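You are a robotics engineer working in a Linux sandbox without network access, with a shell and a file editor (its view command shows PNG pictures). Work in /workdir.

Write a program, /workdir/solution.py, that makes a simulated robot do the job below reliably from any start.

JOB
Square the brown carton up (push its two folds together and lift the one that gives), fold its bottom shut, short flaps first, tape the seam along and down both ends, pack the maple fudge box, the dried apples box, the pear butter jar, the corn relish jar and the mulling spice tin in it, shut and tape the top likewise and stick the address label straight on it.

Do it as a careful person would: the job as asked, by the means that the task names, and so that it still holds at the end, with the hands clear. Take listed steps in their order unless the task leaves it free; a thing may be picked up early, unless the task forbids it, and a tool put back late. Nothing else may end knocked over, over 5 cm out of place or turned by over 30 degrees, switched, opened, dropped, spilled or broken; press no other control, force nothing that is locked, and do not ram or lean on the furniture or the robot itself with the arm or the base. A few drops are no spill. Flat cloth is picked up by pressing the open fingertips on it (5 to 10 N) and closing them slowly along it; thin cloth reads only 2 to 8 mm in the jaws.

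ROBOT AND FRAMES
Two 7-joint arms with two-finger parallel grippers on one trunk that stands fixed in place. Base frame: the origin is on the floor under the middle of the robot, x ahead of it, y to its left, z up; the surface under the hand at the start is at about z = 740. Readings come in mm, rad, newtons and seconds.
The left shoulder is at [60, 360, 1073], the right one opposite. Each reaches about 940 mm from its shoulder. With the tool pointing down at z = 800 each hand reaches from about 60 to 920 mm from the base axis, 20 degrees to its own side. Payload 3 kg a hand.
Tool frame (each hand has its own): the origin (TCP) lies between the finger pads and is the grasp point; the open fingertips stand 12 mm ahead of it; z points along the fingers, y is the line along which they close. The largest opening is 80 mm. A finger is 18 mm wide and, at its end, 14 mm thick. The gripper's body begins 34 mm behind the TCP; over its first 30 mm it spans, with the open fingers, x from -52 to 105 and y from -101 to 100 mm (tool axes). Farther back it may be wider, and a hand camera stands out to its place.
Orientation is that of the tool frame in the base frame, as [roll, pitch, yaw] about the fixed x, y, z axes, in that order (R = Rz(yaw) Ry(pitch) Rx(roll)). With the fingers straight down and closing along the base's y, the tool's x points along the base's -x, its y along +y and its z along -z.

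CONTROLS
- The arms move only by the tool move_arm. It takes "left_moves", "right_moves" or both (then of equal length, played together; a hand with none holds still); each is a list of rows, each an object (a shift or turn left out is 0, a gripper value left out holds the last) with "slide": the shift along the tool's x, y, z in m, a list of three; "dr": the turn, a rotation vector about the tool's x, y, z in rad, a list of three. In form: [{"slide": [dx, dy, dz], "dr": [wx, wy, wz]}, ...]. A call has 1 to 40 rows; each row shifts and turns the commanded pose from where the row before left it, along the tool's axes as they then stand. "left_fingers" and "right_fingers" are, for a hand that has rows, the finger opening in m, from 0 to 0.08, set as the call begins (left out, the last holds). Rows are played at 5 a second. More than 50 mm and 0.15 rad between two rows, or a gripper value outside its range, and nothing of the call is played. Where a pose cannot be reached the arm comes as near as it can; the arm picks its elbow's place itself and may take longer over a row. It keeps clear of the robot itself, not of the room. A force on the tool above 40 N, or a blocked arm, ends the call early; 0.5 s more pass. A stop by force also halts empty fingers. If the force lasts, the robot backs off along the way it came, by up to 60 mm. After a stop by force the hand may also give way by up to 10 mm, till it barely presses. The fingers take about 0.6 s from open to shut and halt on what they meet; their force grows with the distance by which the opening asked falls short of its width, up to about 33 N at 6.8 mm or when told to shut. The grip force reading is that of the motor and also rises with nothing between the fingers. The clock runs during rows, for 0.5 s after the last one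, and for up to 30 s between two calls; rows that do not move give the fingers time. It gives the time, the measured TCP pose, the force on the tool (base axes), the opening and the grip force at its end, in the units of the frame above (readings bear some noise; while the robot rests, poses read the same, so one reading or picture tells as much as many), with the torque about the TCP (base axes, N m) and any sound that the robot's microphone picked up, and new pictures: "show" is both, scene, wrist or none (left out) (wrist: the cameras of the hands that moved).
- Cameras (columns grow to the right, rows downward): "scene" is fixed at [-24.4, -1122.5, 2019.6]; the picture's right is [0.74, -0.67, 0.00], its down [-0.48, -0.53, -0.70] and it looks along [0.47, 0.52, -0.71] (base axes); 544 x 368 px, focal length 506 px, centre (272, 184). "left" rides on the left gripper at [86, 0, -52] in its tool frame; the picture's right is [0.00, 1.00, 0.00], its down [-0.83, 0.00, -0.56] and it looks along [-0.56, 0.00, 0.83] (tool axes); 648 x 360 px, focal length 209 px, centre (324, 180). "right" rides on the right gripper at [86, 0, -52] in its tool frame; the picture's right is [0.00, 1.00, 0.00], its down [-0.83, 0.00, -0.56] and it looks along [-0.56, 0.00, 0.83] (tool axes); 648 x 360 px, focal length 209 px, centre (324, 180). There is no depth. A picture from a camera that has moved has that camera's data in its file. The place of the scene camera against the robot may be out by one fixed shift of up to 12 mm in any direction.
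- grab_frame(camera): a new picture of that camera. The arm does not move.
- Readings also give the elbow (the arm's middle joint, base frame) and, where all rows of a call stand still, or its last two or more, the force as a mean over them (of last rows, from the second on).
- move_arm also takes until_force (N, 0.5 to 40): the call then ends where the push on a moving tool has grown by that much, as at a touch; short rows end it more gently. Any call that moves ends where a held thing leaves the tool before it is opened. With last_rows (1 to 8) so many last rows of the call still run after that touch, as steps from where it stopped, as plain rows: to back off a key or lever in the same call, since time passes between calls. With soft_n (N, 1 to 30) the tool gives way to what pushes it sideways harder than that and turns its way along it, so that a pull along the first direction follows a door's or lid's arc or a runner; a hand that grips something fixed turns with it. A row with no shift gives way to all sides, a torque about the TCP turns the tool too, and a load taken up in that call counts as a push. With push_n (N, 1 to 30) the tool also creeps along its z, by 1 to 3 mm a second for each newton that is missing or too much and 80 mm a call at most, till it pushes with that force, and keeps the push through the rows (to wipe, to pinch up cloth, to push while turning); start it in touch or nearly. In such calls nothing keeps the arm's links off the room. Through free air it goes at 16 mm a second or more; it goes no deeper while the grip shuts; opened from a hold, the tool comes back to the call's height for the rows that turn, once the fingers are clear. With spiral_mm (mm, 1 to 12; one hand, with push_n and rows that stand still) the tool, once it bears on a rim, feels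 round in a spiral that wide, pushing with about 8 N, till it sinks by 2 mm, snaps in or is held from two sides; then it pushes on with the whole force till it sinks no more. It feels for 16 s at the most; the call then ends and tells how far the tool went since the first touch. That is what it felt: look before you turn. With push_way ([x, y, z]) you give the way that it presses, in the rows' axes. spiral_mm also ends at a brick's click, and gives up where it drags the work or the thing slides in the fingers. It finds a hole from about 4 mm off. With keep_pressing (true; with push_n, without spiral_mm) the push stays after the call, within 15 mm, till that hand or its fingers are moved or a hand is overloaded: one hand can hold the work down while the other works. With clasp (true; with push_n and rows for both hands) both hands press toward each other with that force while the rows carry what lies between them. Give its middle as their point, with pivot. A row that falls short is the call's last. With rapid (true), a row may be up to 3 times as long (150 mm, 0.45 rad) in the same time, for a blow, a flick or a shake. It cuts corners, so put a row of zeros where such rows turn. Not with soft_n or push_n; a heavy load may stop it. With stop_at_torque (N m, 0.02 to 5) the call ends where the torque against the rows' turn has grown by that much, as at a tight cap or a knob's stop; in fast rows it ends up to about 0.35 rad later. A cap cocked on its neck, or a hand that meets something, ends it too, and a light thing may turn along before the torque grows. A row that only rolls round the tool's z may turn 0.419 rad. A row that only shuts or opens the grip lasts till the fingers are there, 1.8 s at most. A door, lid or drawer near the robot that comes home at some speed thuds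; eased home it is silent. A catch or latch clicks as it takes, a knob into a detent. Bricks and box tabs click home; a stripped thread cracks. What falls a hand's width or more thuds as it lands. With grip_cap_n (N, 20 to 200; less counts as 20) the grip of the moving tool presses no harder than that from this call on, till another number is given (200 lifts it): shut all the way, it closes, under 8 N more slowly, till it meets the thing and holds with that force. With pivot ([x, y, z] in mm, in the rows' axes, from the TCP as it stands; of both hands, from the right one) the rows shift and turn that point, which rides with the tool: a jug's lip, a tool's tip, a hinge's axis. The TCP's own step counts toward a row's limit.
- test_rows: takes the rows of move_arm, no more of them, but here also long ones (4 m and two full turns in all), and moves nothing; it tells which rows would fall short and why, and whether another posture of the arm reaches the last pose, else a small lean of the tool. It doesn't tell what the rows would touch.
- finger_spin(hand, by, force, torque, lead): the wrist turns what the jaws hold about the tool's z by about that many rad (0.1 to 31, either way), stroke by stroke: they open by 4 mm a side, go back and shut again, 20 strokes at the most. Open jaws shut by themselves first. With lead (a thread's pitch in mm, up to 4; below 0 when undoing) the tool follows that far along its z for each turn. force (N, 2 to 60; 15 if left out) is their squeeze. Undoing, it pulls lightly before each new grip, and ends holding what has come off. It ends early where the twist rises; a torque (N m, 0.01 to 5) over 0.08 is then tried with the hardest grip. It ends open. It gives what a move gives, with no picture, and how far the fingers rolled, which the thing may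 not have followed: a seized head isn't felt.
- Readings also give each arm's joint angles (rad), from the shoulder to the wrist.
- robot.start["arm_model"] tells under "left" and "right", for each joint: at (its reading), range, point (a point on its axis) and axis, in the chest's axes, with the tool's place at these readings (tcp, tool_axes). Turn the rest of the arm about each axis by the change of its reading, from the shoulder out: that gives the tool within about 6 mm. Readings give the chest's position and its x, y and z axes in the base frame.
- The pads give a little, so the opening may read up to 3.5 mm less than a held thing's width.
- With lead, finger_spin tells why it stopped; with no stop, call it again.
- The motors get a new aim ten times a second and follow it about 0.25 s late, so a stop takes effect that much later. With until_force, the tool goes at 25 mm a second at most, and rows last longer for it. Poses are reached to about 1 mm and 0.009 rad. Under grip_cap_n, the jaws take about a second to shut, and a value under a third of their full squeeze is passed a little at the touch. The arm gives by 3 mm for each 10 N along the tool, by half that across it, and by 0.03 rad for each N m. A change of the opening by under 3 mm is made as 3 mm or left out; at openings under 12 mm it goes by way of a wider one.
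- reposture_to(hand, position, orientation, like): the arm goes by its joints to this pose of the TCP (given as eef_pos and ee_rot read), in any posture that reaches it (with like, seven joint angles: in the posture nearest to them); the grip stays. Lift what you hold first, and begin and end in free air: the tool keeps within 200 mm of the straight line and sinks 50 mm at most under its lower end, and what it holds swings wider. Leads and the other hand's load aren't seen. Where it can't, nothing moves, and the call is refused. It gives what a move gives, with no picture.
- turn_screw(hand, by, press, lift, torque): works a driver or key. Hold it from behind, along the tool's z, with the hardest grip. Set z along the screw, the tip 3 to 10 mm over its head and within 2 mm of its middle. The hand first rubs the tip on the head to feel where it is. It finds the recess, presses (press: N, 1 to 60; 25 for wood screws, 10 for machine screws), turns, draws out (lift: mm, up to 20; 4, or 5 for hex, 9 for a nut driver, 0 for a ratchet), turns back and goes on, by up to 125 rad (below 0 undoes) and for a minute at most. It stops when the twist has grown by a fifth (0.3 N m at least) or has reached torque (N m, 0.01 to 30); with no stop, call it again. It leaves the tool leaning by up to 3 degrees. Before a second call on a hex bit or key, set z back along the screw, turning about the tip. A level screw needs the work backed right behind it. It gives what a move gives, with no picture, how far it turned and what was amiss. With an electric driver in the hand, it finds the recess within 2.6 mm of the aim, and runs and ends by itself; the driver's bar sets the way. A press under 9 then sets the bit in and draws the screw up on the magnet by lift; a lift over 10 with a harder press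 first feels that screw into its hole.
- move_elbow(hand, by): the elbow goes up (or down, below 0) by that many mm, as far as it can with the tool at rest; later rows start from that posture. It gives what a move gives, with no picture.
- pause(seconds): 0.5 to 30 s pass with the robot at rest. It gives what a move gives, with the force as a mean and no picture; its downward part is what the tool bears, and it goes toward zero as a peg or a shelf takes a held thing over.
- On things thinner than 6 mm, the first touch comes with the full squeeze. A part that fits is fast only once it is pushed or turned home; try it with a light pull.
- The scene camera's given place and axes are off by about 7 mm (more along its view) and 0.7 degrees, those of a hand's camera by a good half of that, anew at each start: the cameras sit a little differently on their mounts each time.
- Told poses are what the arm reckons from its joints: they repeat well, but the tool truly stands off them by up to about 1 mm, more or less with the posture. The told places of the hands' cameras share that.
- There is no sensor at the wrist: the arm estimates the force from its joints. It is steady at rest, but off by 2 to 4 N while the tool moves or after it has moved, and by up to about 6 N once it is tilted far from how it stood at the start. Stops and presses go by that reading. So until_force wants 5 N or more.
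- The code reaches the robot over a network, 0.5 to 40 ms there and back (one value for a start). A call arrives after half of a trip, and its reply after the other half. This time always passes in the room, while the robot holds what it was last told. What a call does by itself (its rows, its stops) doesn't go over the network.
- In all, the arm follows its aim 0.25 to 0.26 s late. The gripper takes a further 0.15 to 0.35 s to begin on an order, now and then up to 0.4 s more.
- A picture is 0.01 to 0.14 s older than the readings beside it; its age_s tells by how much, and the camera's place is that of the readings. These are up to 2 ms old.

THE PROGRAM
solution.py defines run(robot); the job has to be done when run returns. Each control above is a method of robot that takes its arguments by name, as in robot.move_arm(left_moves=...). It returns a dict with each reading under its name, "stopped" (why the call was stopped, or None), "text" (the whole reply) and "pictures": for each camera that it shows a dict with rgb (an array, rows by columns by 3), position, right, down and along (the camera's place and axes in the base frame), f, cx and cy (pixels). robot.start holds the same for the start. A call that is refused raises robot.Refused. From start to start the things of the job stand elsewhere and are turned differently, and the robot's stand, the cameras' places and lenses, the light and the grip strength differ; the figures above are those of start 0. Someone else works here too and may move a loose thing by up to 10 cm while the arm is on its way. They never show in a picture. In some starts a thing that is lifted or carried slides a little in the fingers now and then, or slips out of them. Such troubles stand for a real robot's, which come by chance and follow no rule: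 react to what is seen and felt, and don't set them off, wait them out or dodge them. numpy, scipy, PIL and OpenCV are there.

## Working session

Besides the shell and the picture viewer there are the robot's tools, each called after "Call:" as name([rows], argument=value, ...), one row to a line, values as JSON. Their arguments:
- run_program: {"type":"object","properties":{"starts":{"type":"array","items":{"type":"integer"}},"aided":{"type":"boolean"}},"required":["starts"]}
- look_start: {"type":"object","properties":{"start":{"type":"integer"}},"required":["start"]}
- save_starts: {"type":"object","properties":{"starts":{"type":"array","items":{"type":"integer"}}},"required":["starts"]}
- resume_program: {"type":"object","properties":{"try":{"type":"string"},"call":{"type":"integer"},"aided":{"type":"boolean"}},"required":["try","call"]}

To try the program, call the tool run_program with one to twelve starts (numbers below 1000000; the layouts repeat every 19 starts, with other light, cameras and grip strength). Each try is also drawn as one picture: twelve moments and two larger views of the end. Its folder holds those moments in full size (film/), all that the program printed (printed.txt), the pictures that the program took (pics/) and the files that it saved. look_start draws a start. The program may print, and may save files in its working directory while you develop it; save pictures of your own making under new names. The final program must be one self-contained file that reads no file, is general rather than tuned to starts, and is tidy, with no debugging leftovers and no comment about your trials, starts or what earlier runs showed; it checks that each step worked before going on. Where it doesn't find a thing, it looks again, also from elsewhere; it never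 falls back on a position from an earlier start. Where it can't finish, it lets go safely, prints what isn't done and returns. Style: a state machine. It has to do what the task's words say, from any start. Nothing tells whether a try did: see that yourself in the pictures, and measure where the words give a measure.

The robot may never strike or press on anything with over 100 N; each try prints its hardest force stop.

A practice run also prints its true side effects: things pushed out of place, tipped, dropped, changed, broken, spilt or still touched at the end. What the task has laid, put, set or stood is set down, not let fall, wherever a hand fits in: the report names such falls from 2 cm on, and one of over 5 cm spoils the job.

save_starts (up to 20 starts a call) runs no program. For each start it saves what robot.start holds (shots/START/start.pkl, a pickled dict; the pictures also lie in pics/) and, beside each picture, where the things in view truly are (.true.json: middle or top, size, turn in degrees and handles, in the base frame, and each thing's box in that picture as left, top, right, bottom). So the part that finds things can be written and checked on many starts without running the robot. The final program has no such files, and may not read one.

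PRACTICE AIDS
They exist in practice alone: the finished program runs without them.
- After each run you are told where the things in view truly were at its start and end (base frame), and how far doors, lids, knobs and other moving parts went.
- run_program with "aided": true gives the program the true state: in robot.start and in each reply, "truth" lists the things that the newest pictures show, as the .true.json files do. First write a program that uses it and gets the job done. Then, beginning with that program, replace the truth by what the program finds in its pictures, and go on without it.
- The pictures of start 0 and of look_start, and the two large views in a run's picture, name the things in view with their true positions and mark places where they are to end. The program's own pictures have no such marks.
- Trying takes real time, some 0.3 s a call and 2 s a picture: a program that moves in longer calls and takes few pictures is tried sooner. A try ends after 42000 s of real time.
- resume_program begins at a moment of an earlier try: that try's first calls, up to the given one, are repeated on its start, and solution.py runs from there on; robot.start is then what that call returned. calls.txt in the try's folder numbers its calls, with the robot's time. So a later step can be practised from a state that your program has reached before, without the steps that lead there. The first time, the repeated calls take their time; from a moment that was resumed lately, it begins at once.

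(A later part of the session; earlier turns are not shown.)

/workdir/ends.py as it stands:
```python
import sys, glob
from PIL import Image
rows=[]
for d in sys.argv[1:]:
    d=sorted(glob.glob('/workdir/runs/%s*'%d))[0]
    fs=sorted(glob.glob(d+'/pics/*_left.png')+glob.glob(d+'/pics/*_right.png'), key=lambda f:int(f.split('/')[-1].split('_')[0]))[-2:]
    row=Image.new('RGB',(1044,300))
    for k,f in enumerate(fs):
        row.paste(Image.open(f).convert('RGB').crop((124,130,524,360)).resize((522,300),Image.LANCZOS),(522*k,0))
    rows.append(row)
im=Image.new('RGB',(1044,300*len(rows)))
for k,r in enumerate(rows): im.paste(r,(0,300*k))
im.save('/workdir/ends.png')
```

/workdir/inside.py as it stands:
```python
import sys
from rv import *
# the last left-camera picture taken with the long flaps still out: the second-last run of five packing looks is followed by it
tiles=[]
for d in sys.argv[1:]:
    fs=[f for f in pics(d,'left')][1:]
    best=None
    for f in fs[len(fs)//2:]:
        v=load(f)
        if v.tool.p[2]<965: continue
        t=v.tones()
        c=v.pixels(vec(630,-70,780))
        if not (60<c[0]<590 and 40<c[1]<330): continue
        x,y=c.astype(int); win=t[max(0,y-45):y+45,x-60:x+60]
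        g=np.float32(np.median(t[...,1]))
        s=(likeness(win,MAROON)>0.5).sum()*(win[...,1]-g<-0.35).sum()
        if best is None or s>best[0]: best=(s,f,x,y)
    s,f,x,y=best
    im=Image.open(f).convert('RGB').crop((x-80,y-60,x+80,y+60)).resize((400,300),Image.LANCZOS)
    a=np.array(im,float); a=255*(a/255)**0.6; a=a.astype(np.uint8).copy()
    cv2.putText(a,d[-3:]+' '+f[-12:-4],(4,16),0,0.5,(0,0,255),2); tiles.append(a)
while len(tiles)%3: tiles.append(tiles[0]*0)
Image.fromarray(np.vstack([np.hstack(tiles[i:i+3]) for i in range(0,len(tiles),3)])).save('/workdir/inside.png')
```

Call:
run_program(starts=[210,211,213,215,216])

```text
start 210: the program ran to its end; ended at 1247 s after 538 calls; force stops 0; side effects: maple fudge box was let fall 4 cm into its place; dried apples box was let fall 3 cm into its place; pear butter jar was let fall 2 cm into its place; mulling spice tin was let fall 3 cm into its place; picture: runs/116_start210/film.png
truly, at the start (base frame, mm): brown carton middle [731.0, -300.0, 742.0], turned -75.0 degrees; maple fudge box middle [741.0, 8.0, 758.0], turned 94.0 degrees; brown carton inside top [683.0, -312.0, 818.0], turned -75.0 degrees; dried apples box middle [610.0, -7.0, 762.0], turned 148.0 degrees; pear butter jar middle [603.0, -142.0, 763.0], turned 79.0 degrees; corn relish jar middle [789.0, -105.0, 763.0], turned 3.0 degrees; mulling spice tin middle [711.0, -102.0, 760.0], turned -16.0 degrees; address label middle [850.0, 19.0, 815.0], turned -72.0 degrees; brown carton left bottom flap middle [636.0, -294.0, 748.0], turned to 0.0 degrees (shut 90.0, open 0.0); brown carton front bottom flap middle [640.0, -324.0, 742.0], turned to 0.0 degrees (shut 90.0, open 0.0); brown carton back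 bottom flap middle [678.0, -469.0, 751.0], turned to 0.0 degrees (shut 90.0, open 0.0); brown carton left wall middle [723.0, -271.0, 748.0], turned to 2.0 degrees (shut 90.0, open 0.0)
truly, at the end (base frame, mm): brown carton middle [623.0, -243.0, 797.0], turned 148.0 degrees; address label middle [676.0, -160.0, 855.0], turned -121.0 degrees; brown carton front top flap middle [643.0, -211.0, 853.0], turned to 90.1 degrees (shut 90.0, open 0.0); brown carton left top flap middle [718.0, -214.0, 849.0], turned to 89.8 degrees (shut 90.0, open 0.0); brown carton right top flap middle [602.0, -139.0, 849.0], turned to 89.8 degrees (shut 90.0, open 0.0); brown carton left wall middle [751.0, -232.0, 797.0], turned to 87.5 degrees (shut 90.0, open 0.0); brown carton back top flap middle [678.0, -142.0, 853.0], turned to 90.1 degrees (shut 90.0, open 0.0); brown carton right wall middle [569.0, -120.0, 797.0], turned to 87.5 degrees (shut 90.0, open 0.0)
truly, parts that move: brown carton left bottom flap turns from 90 (shut) to 0 (open) degrees: 0 at the start, 0 to 115.7 on the way, 89.7 at the end; brown carton front bottom flap turns from 90 (shut) to 0 (open) degrees: 0 at the start, -3.6 to 90.2 on the way, 90 at the end; brown carton back bottom flap turns from 90 (shut) to 0 (open) degrees: 0 at the start, -0.5 to 90.3 on the way, 90 at the end; brown carton left wall turns from 90 (shut) to 0 (open) degrees: 2 at the start, 2 to 91 on the way, 87.5 at the end; brown carton back wall turns from 90 (shut) to 0 (open) degrees: 178 at the start, 45 to 178 on the way, 92.5 at the end; brown carton left top flap turns from 90 (shut) to 0 (open) degrees: 0 at the start, 0 to 112.4 on the way, 89.8 at the end; brown carton front top flap turns from 90 (shut) to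 0 (open) degrees: 0 at the start, -151.1 to 90.3 on the way, 90.1 at the end; brown carton back top flap turns from 90 (shut) to 0 (open) degrees: 0 at the start, -152.5 to 90.3 on the way, 90.1 at the end
clear: a move was cut short: stopped in row 5 (left hand): the held thing left the tool; the commanded pose is now the measured one
The parcel is done.

start 211: the program ran to its end; ended at 1123 s after 484 calls; force stops 0; side effects: maple fudge box was let fall 4 cm into its place; dried apples box was let fall 3 cm into its place; corn relish jar was let fall 3 cm into its place; mulling spice tin was let fall 3 cm into its place; picture: runs/116_start211/film.png
truly, at the start (base frame, mm): brown carton middle [706.0, -224.0, 742.0], turned -88.0 degrees; maple fudge box middle [692.0, -47.0, 758.0], turned -131.0 degrees; brown carton inside top [657.0, -226.0, 818.0], turned -88.0 degrees; dried apples box middle [848.0, 92.0, 762.0], turned -152.0 degrees; pear butter jar middle [586.0, -47.0, 763.0], turned -94.0 degrees; corn relish jar middle [714.0, 74.0, 763.0], turned -98.0 degrees; mulling spice tin middle [798.0, 224.0, 760.0], turned 32.0 degrees; address label middle [838.0, -44.0, 815.0], turned -98.0 degrees; brown carton front bottom flap middle [613.0, -227.0, 742.0], turned to 0.0 degrees (shut 90.0, open 0.0); brown carton left bottom flap middle [615.0, -197.0, 748.0], turned to 0.0 degrees (shut 90.0, open 0.0); brown carton back bottom flap middle [618.0, -377.0, 751.0], turned to 0.0 degrees (shut 90.0, open 0.0); brown carton left wall middle [705.0, -194.0, 748.0], turned to 2.0 degrees (shut 90.0, open 0.0); brown carton right bottom flap middle [623.0, -407.0, 744.0], turned to -0.0 degrees (shut 90.0, open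 0.0); brown carton back wall middle [712.0, -374.0, 751.0], turned to 178.0 degrees (shut 90.0, open 0.0); brown carton right wall middle [713.0, -404.0, 744.0], turned to 2.0 degrees (shut 90.0, open 0.0); brown carton left top flap middle [795.0, -190.0, 748.0], turned to 0.0 degrees (shut 90.0, open 0.0)
truly, at the end (base frame, mm): brown carton middle [615.0, -237.0, 797.0], turned 141.0 degrees; address label middle [680.0, -157.0, 855.0], turned -130.0 degrees; brown carton front top flap middle [639.0, -208.0, 853.0], turned to 90.1 degrees (shut 90.0, open 0.0); brown carton left top flap middle [714.0, -220.0, 849.0], turned to 89.8 degrees (shut 90.0, open 0.0); brown carton left wall middle [744.0, -242.0, 797.0], turned to 87.6 degrees (shut 90.0, open 0.0); brown carton right top flap middle [608.0, -131.0, 849.0], turned to 89.8 degrees (shut 90.0, open 0.0); brown carton back top flap middle [683.0, -143.0, 853.0], turned to 90.2 degrees (shut 90.0, open 0.0); red tape gun middle [826.0, -587.0, 769.0], turned 19.0 degrees
truly, parts that move: brown carton front bottom flap turns from 90 (shut) to 0 (open) degrees: 0 at the start, -3.5 to 90 on the way, 90 at the end; brown carton left bottom flap turns from 90 (shut) to 0 (open) degrees: 0 at the start, 0 to 112.9 on the way, 89.7 at the end; brown carton back bottom flap turns from 90 (shut) to 0 (open) degrees: 0 at the start, -0.4 to 90.3 on the way, 90 at the end; brown carton left wall turns from 90 (shut) to 0 (open) degrees: 2 at the start, 2 to 135 on the way, 87.6 at the end; brown carton right bottom flap turns from 90 (shut) to 0 (open) degrees: -0 at the start, -0 to 112.6 on the way, 89.7 at the end; brown carton back wall turns from 90 (shut) to 0 (open) degrees: 178 at the start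, 45 to 178 on the way, 92.4 at the end; brown carton right wall turns from 90 (shut) to 0 (open) degrees: 2 at the start, 2 to 135 on the way, 87.6 at the end; brown carton left top flap turns from 90 (shut) to 0 (open) degrees: 0 at the start, 0 to 114.9 on the way, 89.8 at the end
The parcel is done.

start 213: the program ran to its end; ended at 1200 s after 517 calls; force stops 0; side effects: maple fudge box was let fall 4 cm into its place; dried apples box was let fall 2 cm into its place; pear butter jar was let fall 3 cm into its place; corn relish jar was let fall 3 cm into its place; mulling spice tin was let fall 4 cm into its place; picture: runs/116_start213/film.png
truly, at the start (base frame, mm): brown carton middle [749.0, -267.0, 742.0], turned -91.0 degrees; maple fudge box middle [731.0, -48.0, 758.0], turned 129.0 degrees; brown carton inside top [700.0, -266.0, 818.0], turned -91.0 degrees; dried apples box middle [715.0, 56.0, 762.0], turned -82.0 degrees; pear butter jar middle [607.0, -17.0, 763.0], turned -108.0 degrees; corn relish jar middle [582.0, 199.0, 763.0], turned -92.0 degrees; mulling spice tin middle [631.0, 106.0, 760.0], turned -68.0 degrees; address label middle [887.0, 30.0, 815.0], turned -86.0 degrees; brown carton back bottom flap middle [654.0, -415.0, 751.0], turned to 0.0 degrees (shut 90.0, open 0.0); brown carton front bottom flap middle [655.0, -265.0, 742.0], turned to 0.0 degrees (shut 90.0, open 0.0); brown carton left bottom flap middle [660.0, -235.0, 748.0], turned to 0.0 degrees (shut 90.0, open 0.0); label feeder middle [913.0, 32.0, 777.0], turned -86.0 degrees; brown carton back wall middle [747.0, -417.0, 751.0], turned to 178.0 degrees (shut 90.0, open 0.0); brown carton left wall middle [750.0, -237.0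, 748.0], turned to 2.0 degrees (shut 90.0, open 0.0); brown carton left top flap middle [840.0, -238.0, 748.0], turned to 0.0 degrees (shut 90.0, open 0.0); brown carton back top flap middle [841.0, -418.0, 751.0], turned to 0.0 degrees (shut 90.0, open 0.0)
truly, at the end (base frame, mm): brown carton middle [602.0, -233.0, 797.0], turned 148.0 degrees; address label middle [660.0, -145.0, 855.0], turned -121.0 degrees; brown carton front top flap middle [622.0, -200.0, 853.0], turned to 90.2 degrees (shut 90.0, open 0.0); brown carton left top flap middle [697.0, -203.0, 849.0], turned to 89.9 degrees (shut 90.0, open 0.0); red tape gun middle [754.0, -597.0, 769.0], turned 18.0 degrees; brown carton right top flap middle [582.0, -128.0, 849.0], turned to 89.9 degrees (shut 90.0, open 0.0); brown carton left wall middle [731.0, -222.0, 797.0], turned to 87.5 degrees (shut 90.0, open 0.0); brown carton back top flap middle [658.0, -131.0, 853.0], turned to 90.2 degrees (shut 90.0, open 0.0)
truly, parts that move: brown carton back bottom flap turns from 90 (shut) to 0 (open) degrees: 0 at the start, -0.5 to 90.3 on the way, 90 at the end; brown carton front bottom flap turns from 90 (shut) to 0 (open) degrees: 0 at the start, -3.6 to 90.2 on the way, 90 at the end; brown carton left bottom flap turns from 90 (shut) to 0 (open) degrees: 0 at the start, 0 to 114.8 on the way, 89.7 at the end; brown carton back wall turns from 90 (shut) to 0 (open) degrees: 178 at the start, 45 to 178 on the way, 92.5 at the end; brown carton left wall turns from 90 (shut) to 0 (open) degrees: 2 at the start, 2 to 135 on the way, 87.5 at the end; brown carton left top flap turns from 90 (shut) to 0 (open) degrees: 0 at the start, 0 to 112.9 on the way, 89.9 at the end; brown carton back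 top flap turns from 90 (shut) to 0 (open) degrees: 0 at the start, -151.2 to 90.3 on the way, 90.2 at the end; brown carton front top flap turns from 90 (shut) to 0 (open) degrees: 0 at the start, -151.3 to 90.3 on the way, 90.2 at the end
pack: the mulling spice tin is not where it was
The parcel is done.

start 215: the program ran to its end; ended at 1165 s after 502 calls; force stops 0; side effects: maple fudge box was let fall 3 cm into its place; mulling spice tin was let fall 4 cm into its place; picture: runs/116_start215/film.png
truly, at the start (base frame, mm): brown carton middle [719.0, -239.0, 742.0], turned -113.0 degrees; maple fudge box middle [774.0, -40.0, 758.0], turned -171.0 degrees; brown carton inside top [673.0, -219.0, 818.0], turned -113.0 degrees; dried apples box middle [716.0, 221.0, 762.0], turned -118.0 degrees; pear butter jar middle [659.0, -42.0, 763.0], turned 96.0 degrees; corn relish jar middle [635.0, 53.0, 763.0], turned 104.0 degrees; mulling spice tin middle [722.0, 48.0, 760.0], turned -73.0 degrees; address label middle [809.0, 72.0, 815.0], turned -91.0 degrees; brown carton back bottom flap middle [574.0, -339.0, 751.0], turned to 0.0 degrees (shut 90.0, open 0.0); brown carton right bottom flap middle [565.0, -369.0, 744.0], turned to -0.0 degrees (shut 90.0, open 0.0); brown carton back wall middle [660.0, -376.0, 751.0], turned to 178.0 degrees (shut 90.0, open 0.0); brown carton right wall middle [648.0, -404.0, 744.0], turned to 2.0 degrees (shut 90.0, open 0.0); brown carton right top flap middle [731.0, -439.0, 744.0], turned to -0.0 degrees (shut 90.0, open 0.0); brown carton back top flap middle [746.0, -413.0, 751.0], turned to 0.0 degrees (shut 90.0, open 0.0); brown carton front bottom flap middle [633.0,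 -202.0, 742.0], turned to 0.0 degrees (shut 90.0, open 0.0); brown carton left bottom flap middle [648.0, -175.0, 748.0], turned to 0.0 degrees (shut 90.0, open 0.0)
truly, at the end (base frame, mm): brown carton middle [618.0, -244.0, 797.0], turned 146.0 degrees; address label middle [678.0, -157.0, 855.0], turned -125.0 degrees; brown carton front top flap middle [639.0, -212.0, 853.0], turned to 90.0 degrees (shut 90.0, open 0.0); brown carton left top flap middle [715.0, -218.0, 849.0], turned to 89.8 degrees (shut 90.0, open 0.0); brown carton right top flap middle [603.0, -138.0, 849.0], turned to 89.8 degrees (shut 90.0, open 0.0); brown carton left wall middle [747.0, -238.0, 797.0], turned to 87.6 degrees (shut 90.0, open 0.0); brown carton back top flap middle [678.0, -145.0, 853.0], turned to 90.1 degrees (shut 90.0, open 0.0); red tape gun middle [805.0, -606.0, 769.0], turned -7.0 degrees; brown carton right wall middle [570.0, -118.0, 797.0], turned to 87.6 degrees (shut 90.0, open 0.0)
truly, parts that move: brown carton back bottom flap turns from 90 (shut) to 0 (open) degrees: 0 at the start, -0.3 to 90.3 on the way, 90 at the end; brown carton right bottom flap turns from 90 (shut) to 0 (open) degrees: -0 at the start, -0 to 112.8 on the way, 89.7 at the end; brown carton back wall turns from 90 (shut) to 0 (open) degrees: 178 at the start, 45 to 178 on the way, 92.4 at the end; brown carton right wall turns from 90 (shut) to 0 (open) degrees: 2 at the start, 2 to 135 on the way, 87.6 at the end; brown carton right top flap turns from 90 (shut) to 0 (open) degrees: -0 at the start, -0 to 115.8 on the way, 89.8 at the end; brown carton back top flap turns from 90 (shut) to 0 (open) degrees: 0 at the start, -151.8 to 90.3 on the way, 90.1 at the end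; brown carton front bottom flap turns from 90 (shut) to 0 (open) degrees: 0 at the start, -3.4 to 90.3 on the way, 90 at the end; brown carton left bottom flap turns from 90 (shut) to 0 (open) degrees: 0 at the start, 0 to 113.4 on the way, 89.7 at the end
The parcel is done.

start 216: the program ran to its end; ended at 1563 s after 739 calls; force stops 0; side effects: maple fudge box was let fall 3 cm into its place; dried apples box was let fall 2 cm into its place; pear butter jar was let fall 3 cm into its place; mulling spice tin was let fall 4 cm into its place; picture: runs/116_start216/film.png
truly, at the start (base frame, mm): brown carton middle [758.0, -255.0, 742.0], turned -84.0 degrees; maple fudge box middle [615.0, -12.0, 758.0], turned 16.0 degrees; brown carton inside top [708.0, -260.0, 818.0], turned -84.0 degrees; dried apples box middle [661.0, 214.0, 762.0], turned 147.0 degrees; pear butter jar middle [694.0, 93.0, 763.0], turned 100.0 degrees; corn relish jar middle [594.0, -111.0, 763.0], turned 107.0 degrees; mulling spice tin middle [829.0, -97.0, 760.0], turned -82.0 degrees; address label middle [835.0, 30.0, 815.0], turned -90.0 degrees; brown carton left bottom flap middle [665.0, -235.0, 748.0], turned to 0.0 degrees (shut 90.0, open 0.0); brown carton front bottom flap middle [664.0, -265.0, 742.0], turned to 0.0 degrees (shut 90.0, open 0.0); label feeder middle [861.0, 30.0, 777.0], turned -90.0 degrees; brown carton back bottom flap middle [680.0, -414.0, 751.0], turned to 0.0 degrees (shut 90.0, open 0.0); brown carton left wall middle [755.0, -225.0, 748.0], turned to 2.0 degrees (shut 90.0, open 0.0); brown carton right bottom flap middle [687.0, -444.0, 744.0], turned to -0.0 degrees (shut 90.0, open 0.0); brown carton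 back wall middle [773.0, -404.0, 751.0], turned to 178.0 degrees (shut 90.0, open 0.0); brown carton right wall middle [777.0, -434.0, 744.0], turned to 2.0 degrees (shut 90.0, open 0.0)
truly, at the end (base frame, mm): brown carton middle [624.0, -243.0, 797.0], turned 146.0 degrees; address label middle [684.0, -158.0, 855.0], turned -125.0 degrees; brown carton front top flap middle [645.0, -211.0, 853.0], turned to 90.1 degrees (shut 90.0, open 0.0); brown carton left top flap middle [721.0, -216.0, 849.0], turned to 89.8 degrees (shut 90.0, open 0.0); red tape gun middle [757.0, -623.0, 769.0], turned 8.0 degrees; brown carton right top flap middle [608.0, -138.0, 849.0], turned to 89.8 degrees (shut 90.0, open 0.0); brown carton left wall middle [753.0, -236.0, 797.0], turned to 87.6 degrees (shut 90.0, open 0.0); brown carton back top flap middle [683.0, -143.0, 853.0], turned to 90.1 degrees (shut 90.0, open 0.0); brown carton right wall middle [575.0, -118.0, 797.0], turned to 87.6 degrees (shut 90.0, open 0.0)
truly, parts that move: brown carton left bottom flap turns from 90 (shut) to 0 (open) degrees: 0 at the start, 0 to 115 on the way, 89.7 at the end; brown carton front bottom flap turns from 90 (shut) to 0 (open) degrees: 0 at the start, -3.2 to 90.2 on the way, 90 at the end; brown carton back bottom flap turns from 90 (shut) to 0 (open) degrees: 0 at the start, -0.4 to 90.3 on the way, 90 at the end; brown carton left wall turns from 90 (shut) to 0 (open) degrees: 2 at the start, 2 to 89.9 on the way, 87.6 at the end; brown carton right bottom flap turns from 90 (shut) to 0 (open) degrees: -0 at the start, -0 to 113.3 on the way, 89.7 at the end; brown carton back wall turns from 90 (shut) to 0 (open) degrees: 178 at the start, 45.7 to 178 on the way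, 92.4 at the end; brown carton right wall turns from 90 (shut) to 0 (open) degrees: 2 at the start, 2 to 134.3 on the way, 87.6 at the end; brown carton back top flap turns from 90 (shut) to 0 (open) degrees: 0 at the start, -151.2 to 90.3 on the way, 90.1 at the end
start tape: the tape does not come off the roll
pack: a move was cut short: stopped in row 5 (left hand): the held thing left the tool; the commanded pose is now the measured one
The parcel is done.
```

```bash
cd /workdir && cmp solution.py final_v4.py && echo same; ls -ld --time-style=full-iso runs/116_*/film | awk '{print $7,$9}'; timeout 100 python3 ends.py 116_start210 116_start211 116_start213 116_start215 116_start216; timeout 60 python3 inside.py 116_start210 116_start211 116_start213 116_start215 116_start216
```

```text
same
07:50:39.162986161 runs/116_start210/film
07:47:56.210980206 runs/116_start211/film
07:49:07.042982794 runs/116_start213/film
07:47:40.398979628 runs/116_start215/film
07:56:42.002999423 runs/116_start216/film
```

View /workdir/ends.png

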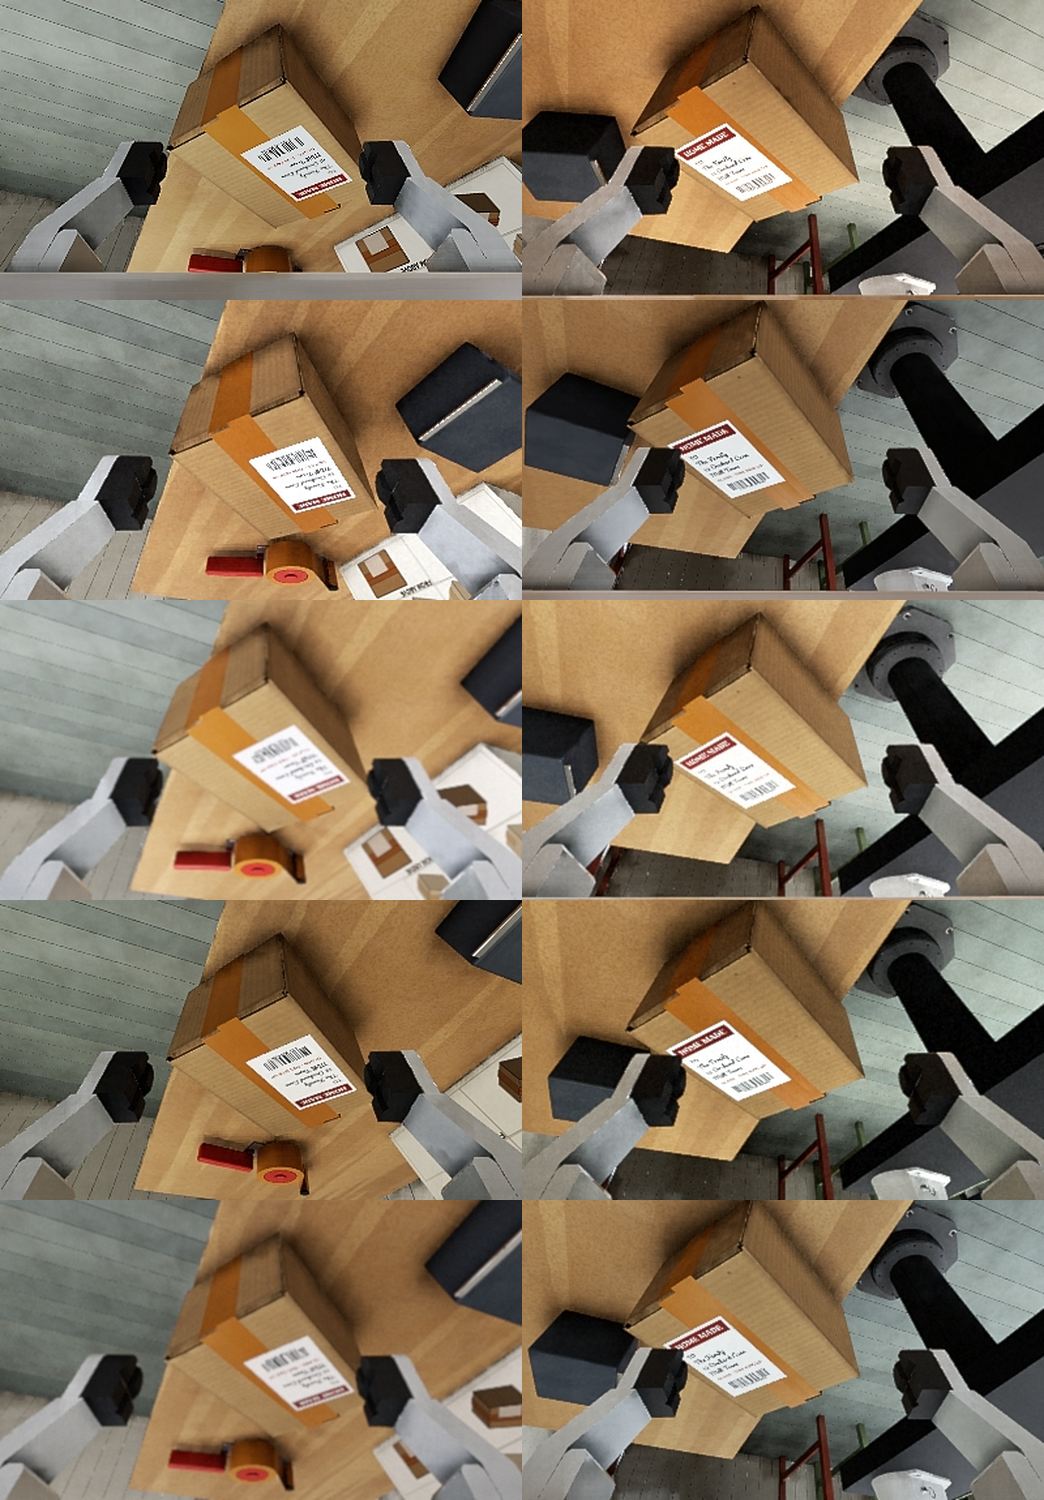

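View /workdir/inside.png

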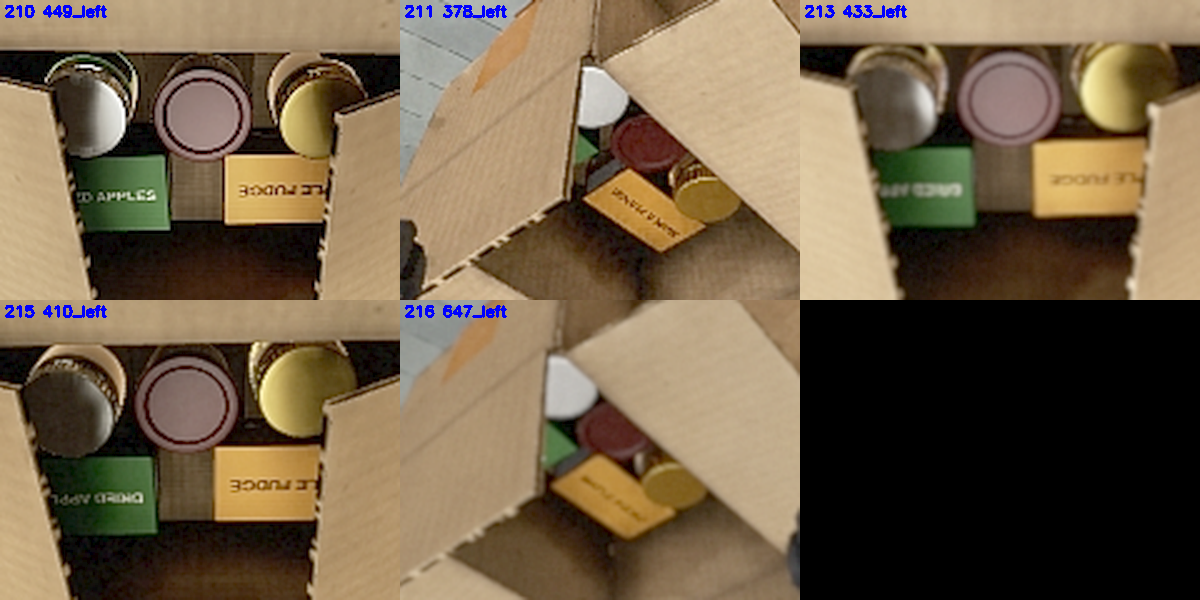

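Call:
run_program(starts=[219,220,222,223,224])

```text
start 219: the program ran to its end; ended at 1265 s after 556 calls; force stops 0; side effects: maple fudge box was let fall 3 cm into its place; dried apples box was let fall 3 cm into its place; pear butter jar was let fall 3 cm into its place; mulling spice tin was let fall 4 cm into its place; picture: runs/117_start219/film.png
truly, at the start (base frame, mm): brown carton middle [678.0, -311.0, 742.0], turned -74.0 degrees; maple fudge box middle [877.0, -136.0, 758.0], turned 154.0 degrees; brown carton inside top [631.0, -325.0, 818.0], turned -74.0 degrees; dried apples box middle [755.0, 33.0, 762.0], turned -93.0 degrees; pear butter jar middle [680.0, -19.0, 763.0], turned -108.0 degrees; corn relish jar middle [700.0, -102.0, 763.0], turned 22.0 degrees; mulling spice tin middle [712.0, 119.0, 760.0], turned -173.0 degrees; address label middle [862.0, 28.0, 815.0], turned -76.0 degrees; brown carton left bottom flap middle [584.0, -307.0, 748.0], turned to 0.0 degrees (shut 90.0, open 0.0); brown carton front bottom flap middle [588.0, -337.0, 742.0], turned to 0.0 degrees (shut 90.0, open 0.0); brown carton back bottom flap middle [628.0, -481.0, 751.0], turned to 0.0 degrees (shut 90.0, open 0.0); brown carton left wall middle [670.0, -282.0, 748.0], turned to 2.0 degrees (shut 90.0, open 0.0); brown carton back wall middle [719.0, -456.0, 751.0], turned to 178.0 degrees (shut 90.0, open 0.0); brown carton left top flap middle [757.0, -258.0, 748.0], turned to 0.0 degrees (shut 90.0, open 0.0); brown carton front top flap middle [769.0, -286.0, 742.0], turned to 0.0 degrees (shut 90.0, open 0.0)
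truly, at the end (base frame, mm): brown carton middle [615.0, -237.0, 797.0], turned 149.0 degrees; address label middle [667.0, -146.0, 855.0], turned -122.0 degrees; brown carton front top flap middle [635.0, -205.0, 853.0], turned to 90.1 degrees (shut 90.0, open 0.0); brown carton left top flap middle [711.0, -207.0, 849.0], turned to 89.8 degrees (shut 90.0, open 0.0); brown carton right top flap middle [595.0, -133.0, 849.0], turned to 89.8 degrees (shut 90.0, open 0.0); brown carton left wall middle [744.0, -226.0, 797.0], turned to 87.6 degrees (shut 90.0, open 0.0); brown carton back top flap middle [670.0, -136.0, 853.0], turned to 90.1 degrees (shut 90.0, open 0.0)
truly, parts that move: brown carton left bottom flap turns from 90 (shut) to 0 (open) degrees: 0 at the start, 0 to 112.6 on the way, 89.7 at the end; brown carton front bottom flap turns from 90 (shut) to 0 (open) degrees: 0 at the start, -3.6 to 90.1 on the way, 90 at the end; brown carton back bottom flap turns from 90 (shut) to 0 (open) degrees: 0 at the start, -0.5 to 90.3 on the way, 90 at the end; brown carton left wall turns from 90 (shut) to 0 (open) degrees: 2 at the start, 2 to 135 on the way, 87.6 at the end; brown carton back wall turns from 90 (shut) to 0 (open) degrees: 178 at the start, 45 to 178 on the way, 92.4 at the end; brown carton left top flap turns from 90 (shut) to 0 (open) degrees: 0 at the start, 0 to 113.3 on the way, 89.8 at the end; brown carton front top flap turns from 90 (shut) to 0 (open) degrees: 0 at the start, -152 to 90.3 on the way, 90.1 at the end; brown carton back top flap turns from 90 (shut) to 0 (open) degrees: 0 at the start, -150.6 to 90.3 on the way, 90.1 at the end
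The parcel is done.

start 220: the program ran to its end; ended at 1257 s after 566 calls; force stops 0; side effects: maple fudge box was let fall 3 cm into its place; dried apples box was let fall 3 cm into its place; pear butter jar was let fall 3 cm into its place; corn relish jar was let fall 3 cm into its place; mulling spice tin was let fall 3 cm into its place; picture: runs/117_start220/film.png
truly, at the start (base frame, mm): brown carton middle [791.0, -364.0, 742.0], turned -105.0 degrees; maple fudge box middle [693.0, -76.0, 758.0], turned -121.0 degrees; brown carton inside top [743.0, -351.0, 818.0], turned -105.0 degrees; dried apples box middle [749.0, 75.0, 762.0], turned 94.0 degrees; pear butter jar middle [602.0, -281.0, 763.0], turned -56.0 degrees; corn relish jar middle [581.0, -89.0, 763.0], turned -2.0 degrees; mulling spice tin middle [651.0, 78.0, 760.0], turned -52.0 degrees; address label middle [845.0, -66.0, 815.0], turned -88.0 degrees; brown carton back bottom flap middle [662.0, -485.0, 751.0], turned to 0.0 degrees (shut 90.0, open 0.0); brown carton right bottom flap middle [658.0, -515.0, 744.0], turned to -0.0 degrees (shut 90.0, open 0.0); brown carton front bottom flap middle [700.0, -340.0, 742.0], turned to 0.0 degrees (shut 90.0, open 0.0); brown carton left bottom flap middle [711.0, -312.0, 748.0], turned to 0.0 degrees (shut 90.0, open 0.0); label feeder middle [871.0, -65.0, 777.0], turned -88.0 degrees
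truly, at the end (base frame, mm): brown carton middle [660.0, -318.0, 797.0], turned 176.0 degrees; address label middle [669.0, -212.0, 855.0], turned -93.0 degrees; brown carton front top flap middle [662.0, -280.0, 853.0], turned to 90.1 degrees (shut 90.0, open 0.0); brown carton right top flap middle [593.0, -235.0, 849.0], turned to 89.8 degrees (shut 90.0, open 0.0); brown carton right wall middle [555.0, -234.0, 797.0], turned to 87.6 degrees (shut 90.0, open 0.0); brown carton back top flap middle [661.0, -202.0, 853.0], turned to 90.1 degrees (shut 90.0, open 0.0); brown carton left top flap middle [730.0, -247.0, 849.0], turned to 89.8 degrees (shut 90.0, open 0.0); brown carton left wall middle [768.0, -248.0, 797.0], turned to 87.6 degrees (shut 90.0, open 0.0); brown carton back wall middle [664.0, -164.0, 797.0], turned to 92.4 degrees (shut 90.0, open 0.0)
truly, parts that move: brown carton back bottom flap turns from 90 (shut) to 0 (open) degrees: 0 at the start, -0.5 to 90.3 on the way, 90 at the end; brown carton right bottom flap turns from 90 (shut) to 0 (open) degrees: -0 at the start, -0 to 115.5 on the way, 89.7 at the end; brown carton front bottom flap turns from 90 (shut) to 0 (open) degrees: 0 at the start, -3.5 to 90.1 on the way, 90 at the end; brown carton left bottom flap turns from 90 (shut) to 0 (open) degrees: 0 at the start, 0 to 114.1 on the way, 89.7 at the end; brown carton back wall turns from 90 (shut) to 0 (open) degrees: 178 at the start, 45 to 178 on the way, 92.4 at the end; brown carton left wall turns from 90 (shut) to 0 (open) degrees: 2 at the start, 2 to 135 on the way, 87.6 at the end; brown carton right wall turns from 90 (shut) to 0 (open) degrees: 2 at the start, 2 to 135 on the way, 87.6 at the end; brown carton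 left top flap turns from 90 (shut) to 0 (open) degrees: 0 at the start, 0 to 111.5 on the way, 89.8 at the end
The parcel is done.

start 222: the program ran to its end; ended at 1170 s after 516 calls; force stops 0; side effects: maple fudge box was let fall 3 cm into its place; dried apples box was let fall 3 cm into its place; pear butter jar was let fall 3 cm into its place; mulling spice tin was let fall 3 cm into its place; picture: runs/117_start222/film.png
truly, at the start (base frame, mm): brown carton middle [743.0, -163.0, 742.0], turned -98.0 degrees; maple fudge box middle [773.0, 66.0, 758.0], turned -69.0 degrees; brown carton inside top [694.0, -156.0, 818.0], turned -98.0 degrees; dried apples box middle [728.0, 201.0, 762.0], turned -74.0 degrees; pear butter jar middle [656.0, -2.0, 763.0], turned 32.0 degrees; corn relish jar middle [678.0, 300.0, 763.0], turned 165.0 degrees; mulling spice tin middle [674.0, 88.0, 760.0], turned -64.0 degrees; address label middle [894.0, 60.0, 815.0], turned -60.0 degrees; brown carton back bottom flap middle [629.0, -298.0, 751.0], turned to 0.0 degrees (shut 90.0, open 0.0); brown carton front bottom flap middle [650.0, -150.0, 742.0], turned to 0.0 degrees (shut 90.0, open 0.0); brown carton left bottom flap middle [658.0, -121.0, 748.0], turned to 0.0 degrees (shut 90.0, open 0.0); brown carton back wall middle [722.0, -312.0, 751.0], turned to 178.0 degrees (shut 90.0, open 0.0); brown carton left wall middle [747.0, -134.0, 748.0], turned to 2.0 degrees (shut 90.0, open 0.0); label feeder middle [916.0, 73.0, 777.0], turned -60.0 degrees
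truly, at the end (base frame, mm): brown carton middle [715.0, -256.0, 797.0], turned 177.0 degrees; address label middle [719.0, -150.0, 855.0], turned -92.0 degrees; brown carton front top flap middle [716.0, -218.0, 853.0], turned to 90.0 degrees (shut 90.0, open 0.0); brown carton right top flap middle [646.0, -174.0, 849.0], turned to 89.8 degrees (shut 90.0, open 0.0); brown carton right wall middle [608.0, -174.0, 797.0], turned to 87.6 degrees (shut 90.0, open 0.0); brown carton back top flap middle [714.0, -140.0, 853.0], turned to 90.1 degrees (shut 90.0, open 0.0); brown carton left top flap middle [784.0, -183.0, 849.0], turned to 89.8 degrees (shut 90.0, open 0.0); red tape gun middle [816.0, -621.0, 769.0], turned -3.0 degrees
truly, parts that move: brown carton back bottom flap turns from 90 (shut) to 0 (open) degrees: 0 at the start, -0.5 to 90.3 on the way, 90 at the end; brown carton front bottom flap turns from 90 (shut) to 0 (open) degrees: 0 at the start, -3.6 to 90.1 on the way, 90 at the end; brown carton left bottom flap turns from 90 (shut) to 0 (open) degrees: 0 at the start, 0 to 110.2 on the way, 89.7 at the end; brown carton back wall turns from 90 (shut) to 0 (open) degrees: 178 at the start, 45 to 178 on the way, 92.4 at the end; brown carton left wall turns from 90 (shut) to 0 (open) degrees: 2 at the start, 2 to 91.1 on the way, 87.6 at the end; brown carton back top flap turns from 90 (shut) to 0 (open) degrees: 0 at the start, -147.5 to 90.3 on the way, 90.1 at the end; brown carton front top flap turns from 90 (shut) to 0 (open) degrees: 0 at the start, -152.5 to 90.2 on the way, 90 at the end; brown carton left top flap turns from 90 (shut) to 0 (open) degrees: 0 at the start, 0 to 110.7 on the way, 89.8 at the end
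The parcel is done.

start 223: the program ran to its end; ended at 1649 s after 709 calls; force stops 0; side effects: maple fudge box was let fall 2 cm into its place; dried apples box was let fall 3 cm into its place; pear butter jar was let fall 3 cm into its place; picture: runs/117_start223/film.png
truly, at the start (base frame, mm): brown carton middle [706.0, -227.0, 742.0], turned -79.0 degrees; maple fudge box middle [736.0, -46.0, 758.0], turned -180.0 degrees; brown carton inside top [657.0, -236.0, 818.0], turned -79.0 degrees; dried apples box middle [758.0, 136.0, 762.0], turned -95.0 degrees; pear butter jar middle [633.0, -54.0, 763.0], turned -66.0 degrees; corn relish jar middle [665.0, 90.0, 763.0], turned -112.0 degrees; mulling spice tin middle [759.0, 239.0, 760.0], turned 146.0 degrees; address label middle [842.0, -8.0, 815.0], turned -89.0 degrees; brown carton front bottom flap middle [614.0, -245.0, 742.0], turned to 0.0 degrees (shut 90.0, open 0.0); brown carton back bottom flap middle [643.0, -392.0, 751.0], turned to 0.0 degrees (shut 90.0, open 0.0); brown carton left bottom flap middle [612.0, -214.0, 748.0], turned to 0.0 degrees (shut 90.0, open 0.0); brown carton back wall middle [735.0, -374.0, 751.0], turned to 178.0 degrees (shut 90.0, open 0.0); brown carton left wall middle [700.0, -197.0, 748.0], turned to 2.0 degrees (shut 90.0, open 0.0); brown carton left top flap middle [788.0, -180.0, 748.0], turned to 0.0 degrees (shut 90.0, open 0.0); brown carton front top flap middle [798.0, -209.0, 742.0], turned to 0.0 degrees (shut 90.0, open 0.0); brown carton back top flap middle [827.0, -356.0, 751.0], turned to 0.0 degrees (shut 90.0, open 0.0)
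truly, at the end (base frame, mm): brown carton middle [720.0, -295.0, 797.0], turned 170.0 degrees; address label middle [741.0, -191.0, 855.0], turned -100.0 degrees; brown carton front top flap middle [726.0, -258.0, 853.0], turned to 90.0 degrees (shut 90.0, open 0.0); brown carton right top flap middle [662.0, -206.0, 849.0], turned to 89.8 degrees (shut 90.0, open 0.0); brown carton right wall middle [624.0, -201.0, 797.0], turned to 87.6 degrees (shut 90.0, open 0.0); brown carton back top flap middle [733.0, -181.0, 853.0], turned to 90.1 degrees (shut 90.0, open 0.0)
truly, parts that move: brown carton front bottom flap turns from 90 (shut) to 0 (open) degrees: 0 at the start, -4.1 to 90.1 on the way, 90 at the end; brown carton back bottom flap turns from 90 (shut) to 0 (open) degrees: 0 at the start, -0.4 to 90.3 on the way, 90 at the end; brown carton left bottom flap turns from 90 (shut) to 0 (open) degrees: 0 at the start, 0 to 114.1 on the way, 89.7 at the end; brown carton back wall turns from 90 (shut) to 0 (open) degrees: 178 at the start, 45 to 178 on the way, 92.4 at the end; brown carton left wall turns from 90 (shut) to 0 (open) degrees: 2 at the start, 2 to 135 on the way, 87.6 at the end; brown carton left top flap turns from 90 (shut) to 0 (open) degrees: 0 at the start, 0 to 113 on the way, 89.8 at the end; brown carton front top flap turns from 90 (shut) to 0 (open) degrees: 0 at the start, -151.9 to 90.3 on the way, 90 at the end; brown carton back top flap turns from 90 (shut) to 0 (open) degrees: 0 at the start, -149.6 to 90.3 on the way, 90.1 at the end
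label: the label is not on its feeder
wipe: a move was cut short: out of reach
wipe: a move was cut short: out of reach
wipe: a move was cut short: out of reach
wipe: a move was cut short: out of reach
wipe: a move was cut short: out of reach
wipe: a move was cut short: out of reach
Not done: stick the label on

start 224: the program ran to its end; ended at 1205 s after 519 calls; force stops 0; side effects: maple fudge box was let fall 4 cm into its place; dried apples box was let fall 3 cm into its place; pear butter jar was let fall 3 cm into its place; mulling spice tin was let fall 4 cm into its place; picture: runs/117_start224/film.png
truly, at the start (base frame, mm): brown carton middle [700.0, -202.0, 742.0], turned -105.0 degrees; maple fudge box middle [879.0, -28.0, 758.0], turned 4.0 degrees; brown carton inside top [652.0, -189.0, 818.0], turned -105.0 degrees; dried apples box middle [697.0, 152.0, 762.0], turned 17.0 degrees; pear butter jar middle [778.0, -34.0, 763.0], turned 6.0 degrees; corn relish jar middle [718.0, 60.0, 763.0], turned -10.0 degrees; mulling spice tin middle [582.0, 203.0, 760.0], turned 22.0 degrees; address label middle [833.0, 78.0, 815.0], turned -91.0 degrees; brown carton back bottom flap middle [571.0, -322.0, 751.0], turned to 0.0 degrees (shut 90.0, open 0.0); brown carton front bottom flap middle [610.0, -178.0, 742.0], turned to 0.0 degrees (shut 90.0, open 0.0); brown carton left bottom flap middle [621.0, -150.0, 748.0], turned to 0.0 degrees (shut 90.0, open 0.0); brown carton back wall middle [661.0, -347.0, 751.0], turned to 178.0 degrees (shut 90.0, open 0.0); brown carton right wall middle [654.0, -376.0, 744.0], turned to 2.0 degrees (shut 90.0, open 0.0); brown carton left wall middle [708.0, -173.0, 748.0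], turned to 2.0 degrees (shut 90.0, open 0.0); brown carton back top flap middle [752.0, -371.0, 751.0], turned to 0.0 degrees (shut 90.0, open 0.0); brown carton front top flap middle [791.0, -226.0, 742.0], turned to 0.0 degrees (shut 90.0, open 0.0)
truly, at the end (base frame, mm): brown carton middle [620.0, -244.0, 797.0], turned 145.0 degrees; address label middle [681.0, -158.0, 855.0], turned -127.0 degrees; brown carton front top flap middle [642.0, -213.0, 853.0], turned to 90.0 degrees (shut 90.0, open 0.0); brown carton left top flap middle [717.0, -220.0, 849.0], turned to 89.8 degrees (shut 90.0, open 0.0); red tape gun middle [754.0, -593.0, 769.0], turned 25.0 degrees; brown carton right top flap middle [606.0, -139.0, 849.0], turned to 89.8 degrees (shut 90.0, open 0.0); brown carton left wall middle [749.0, -240.0, 797.0], turned to 87.6 degrees (shut 90.0, open 0.0); brown carton back top flap middle [681.0, -146.0, 853.0], turned to 90.1 degrees (shut 90.0, open 0.0); brown carton right wall middle [574.0, -118.0, 797.0], turned to 87.6 degrees (shut 90.0, open 0.0)
truly, parts that move: brown carton back bottom flap turns from 90 (shut) to 0 (open) degrees: 0 at the start, -0.5 to 90.3 on the way, 90 at the end; brown carton front bottom flap turns from 90 (shut) to 0 (open) degrees: 0 at the start, -3.6 to 90 on the way, 90 at the end; brown carton left bottom flap turns from 90 (shut) to 0 (open) degrees: 0 at the start, 0 to 113.6 on the way, 89.7 at the end; brown carton back wall turns from 90 (shut) to 0 (open) degrees: 178 at the start, 45 to 178 on the way, 92.4 at the end; brown carton right wall turns from 90 (shut) to 0 (open) degrees: 2 at the start, 2 to 135 on the way, 87.6 at the end; brown carton left wall turns from 90 (shut) to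 0 (open) degrees: 2 at the start, 2 to 135 on the way, 87.6 at the end; brown carton back top flap turns from 90 (shut) to 0 (open) degrees: 0 at the start, -151 to 90.3 on the way, 90.1 at the end; brown carton front top flap turns from 90 (shut) to 0 (open) degrees: 0 at the start, -151.6 to 90.3 on the way, 90 at the end
The parcel is done.
```

```bash
cd /workdir && cmp solution.py final_v4.py && echo same; timeout 100 python3 ends.py 117_start219 117_start220 117_start222 117_start223 117_start224; timeout 60 python3 inside.py 117_start219 117_start220 117_start222 117_start223 117_start224
```

```text
same
```

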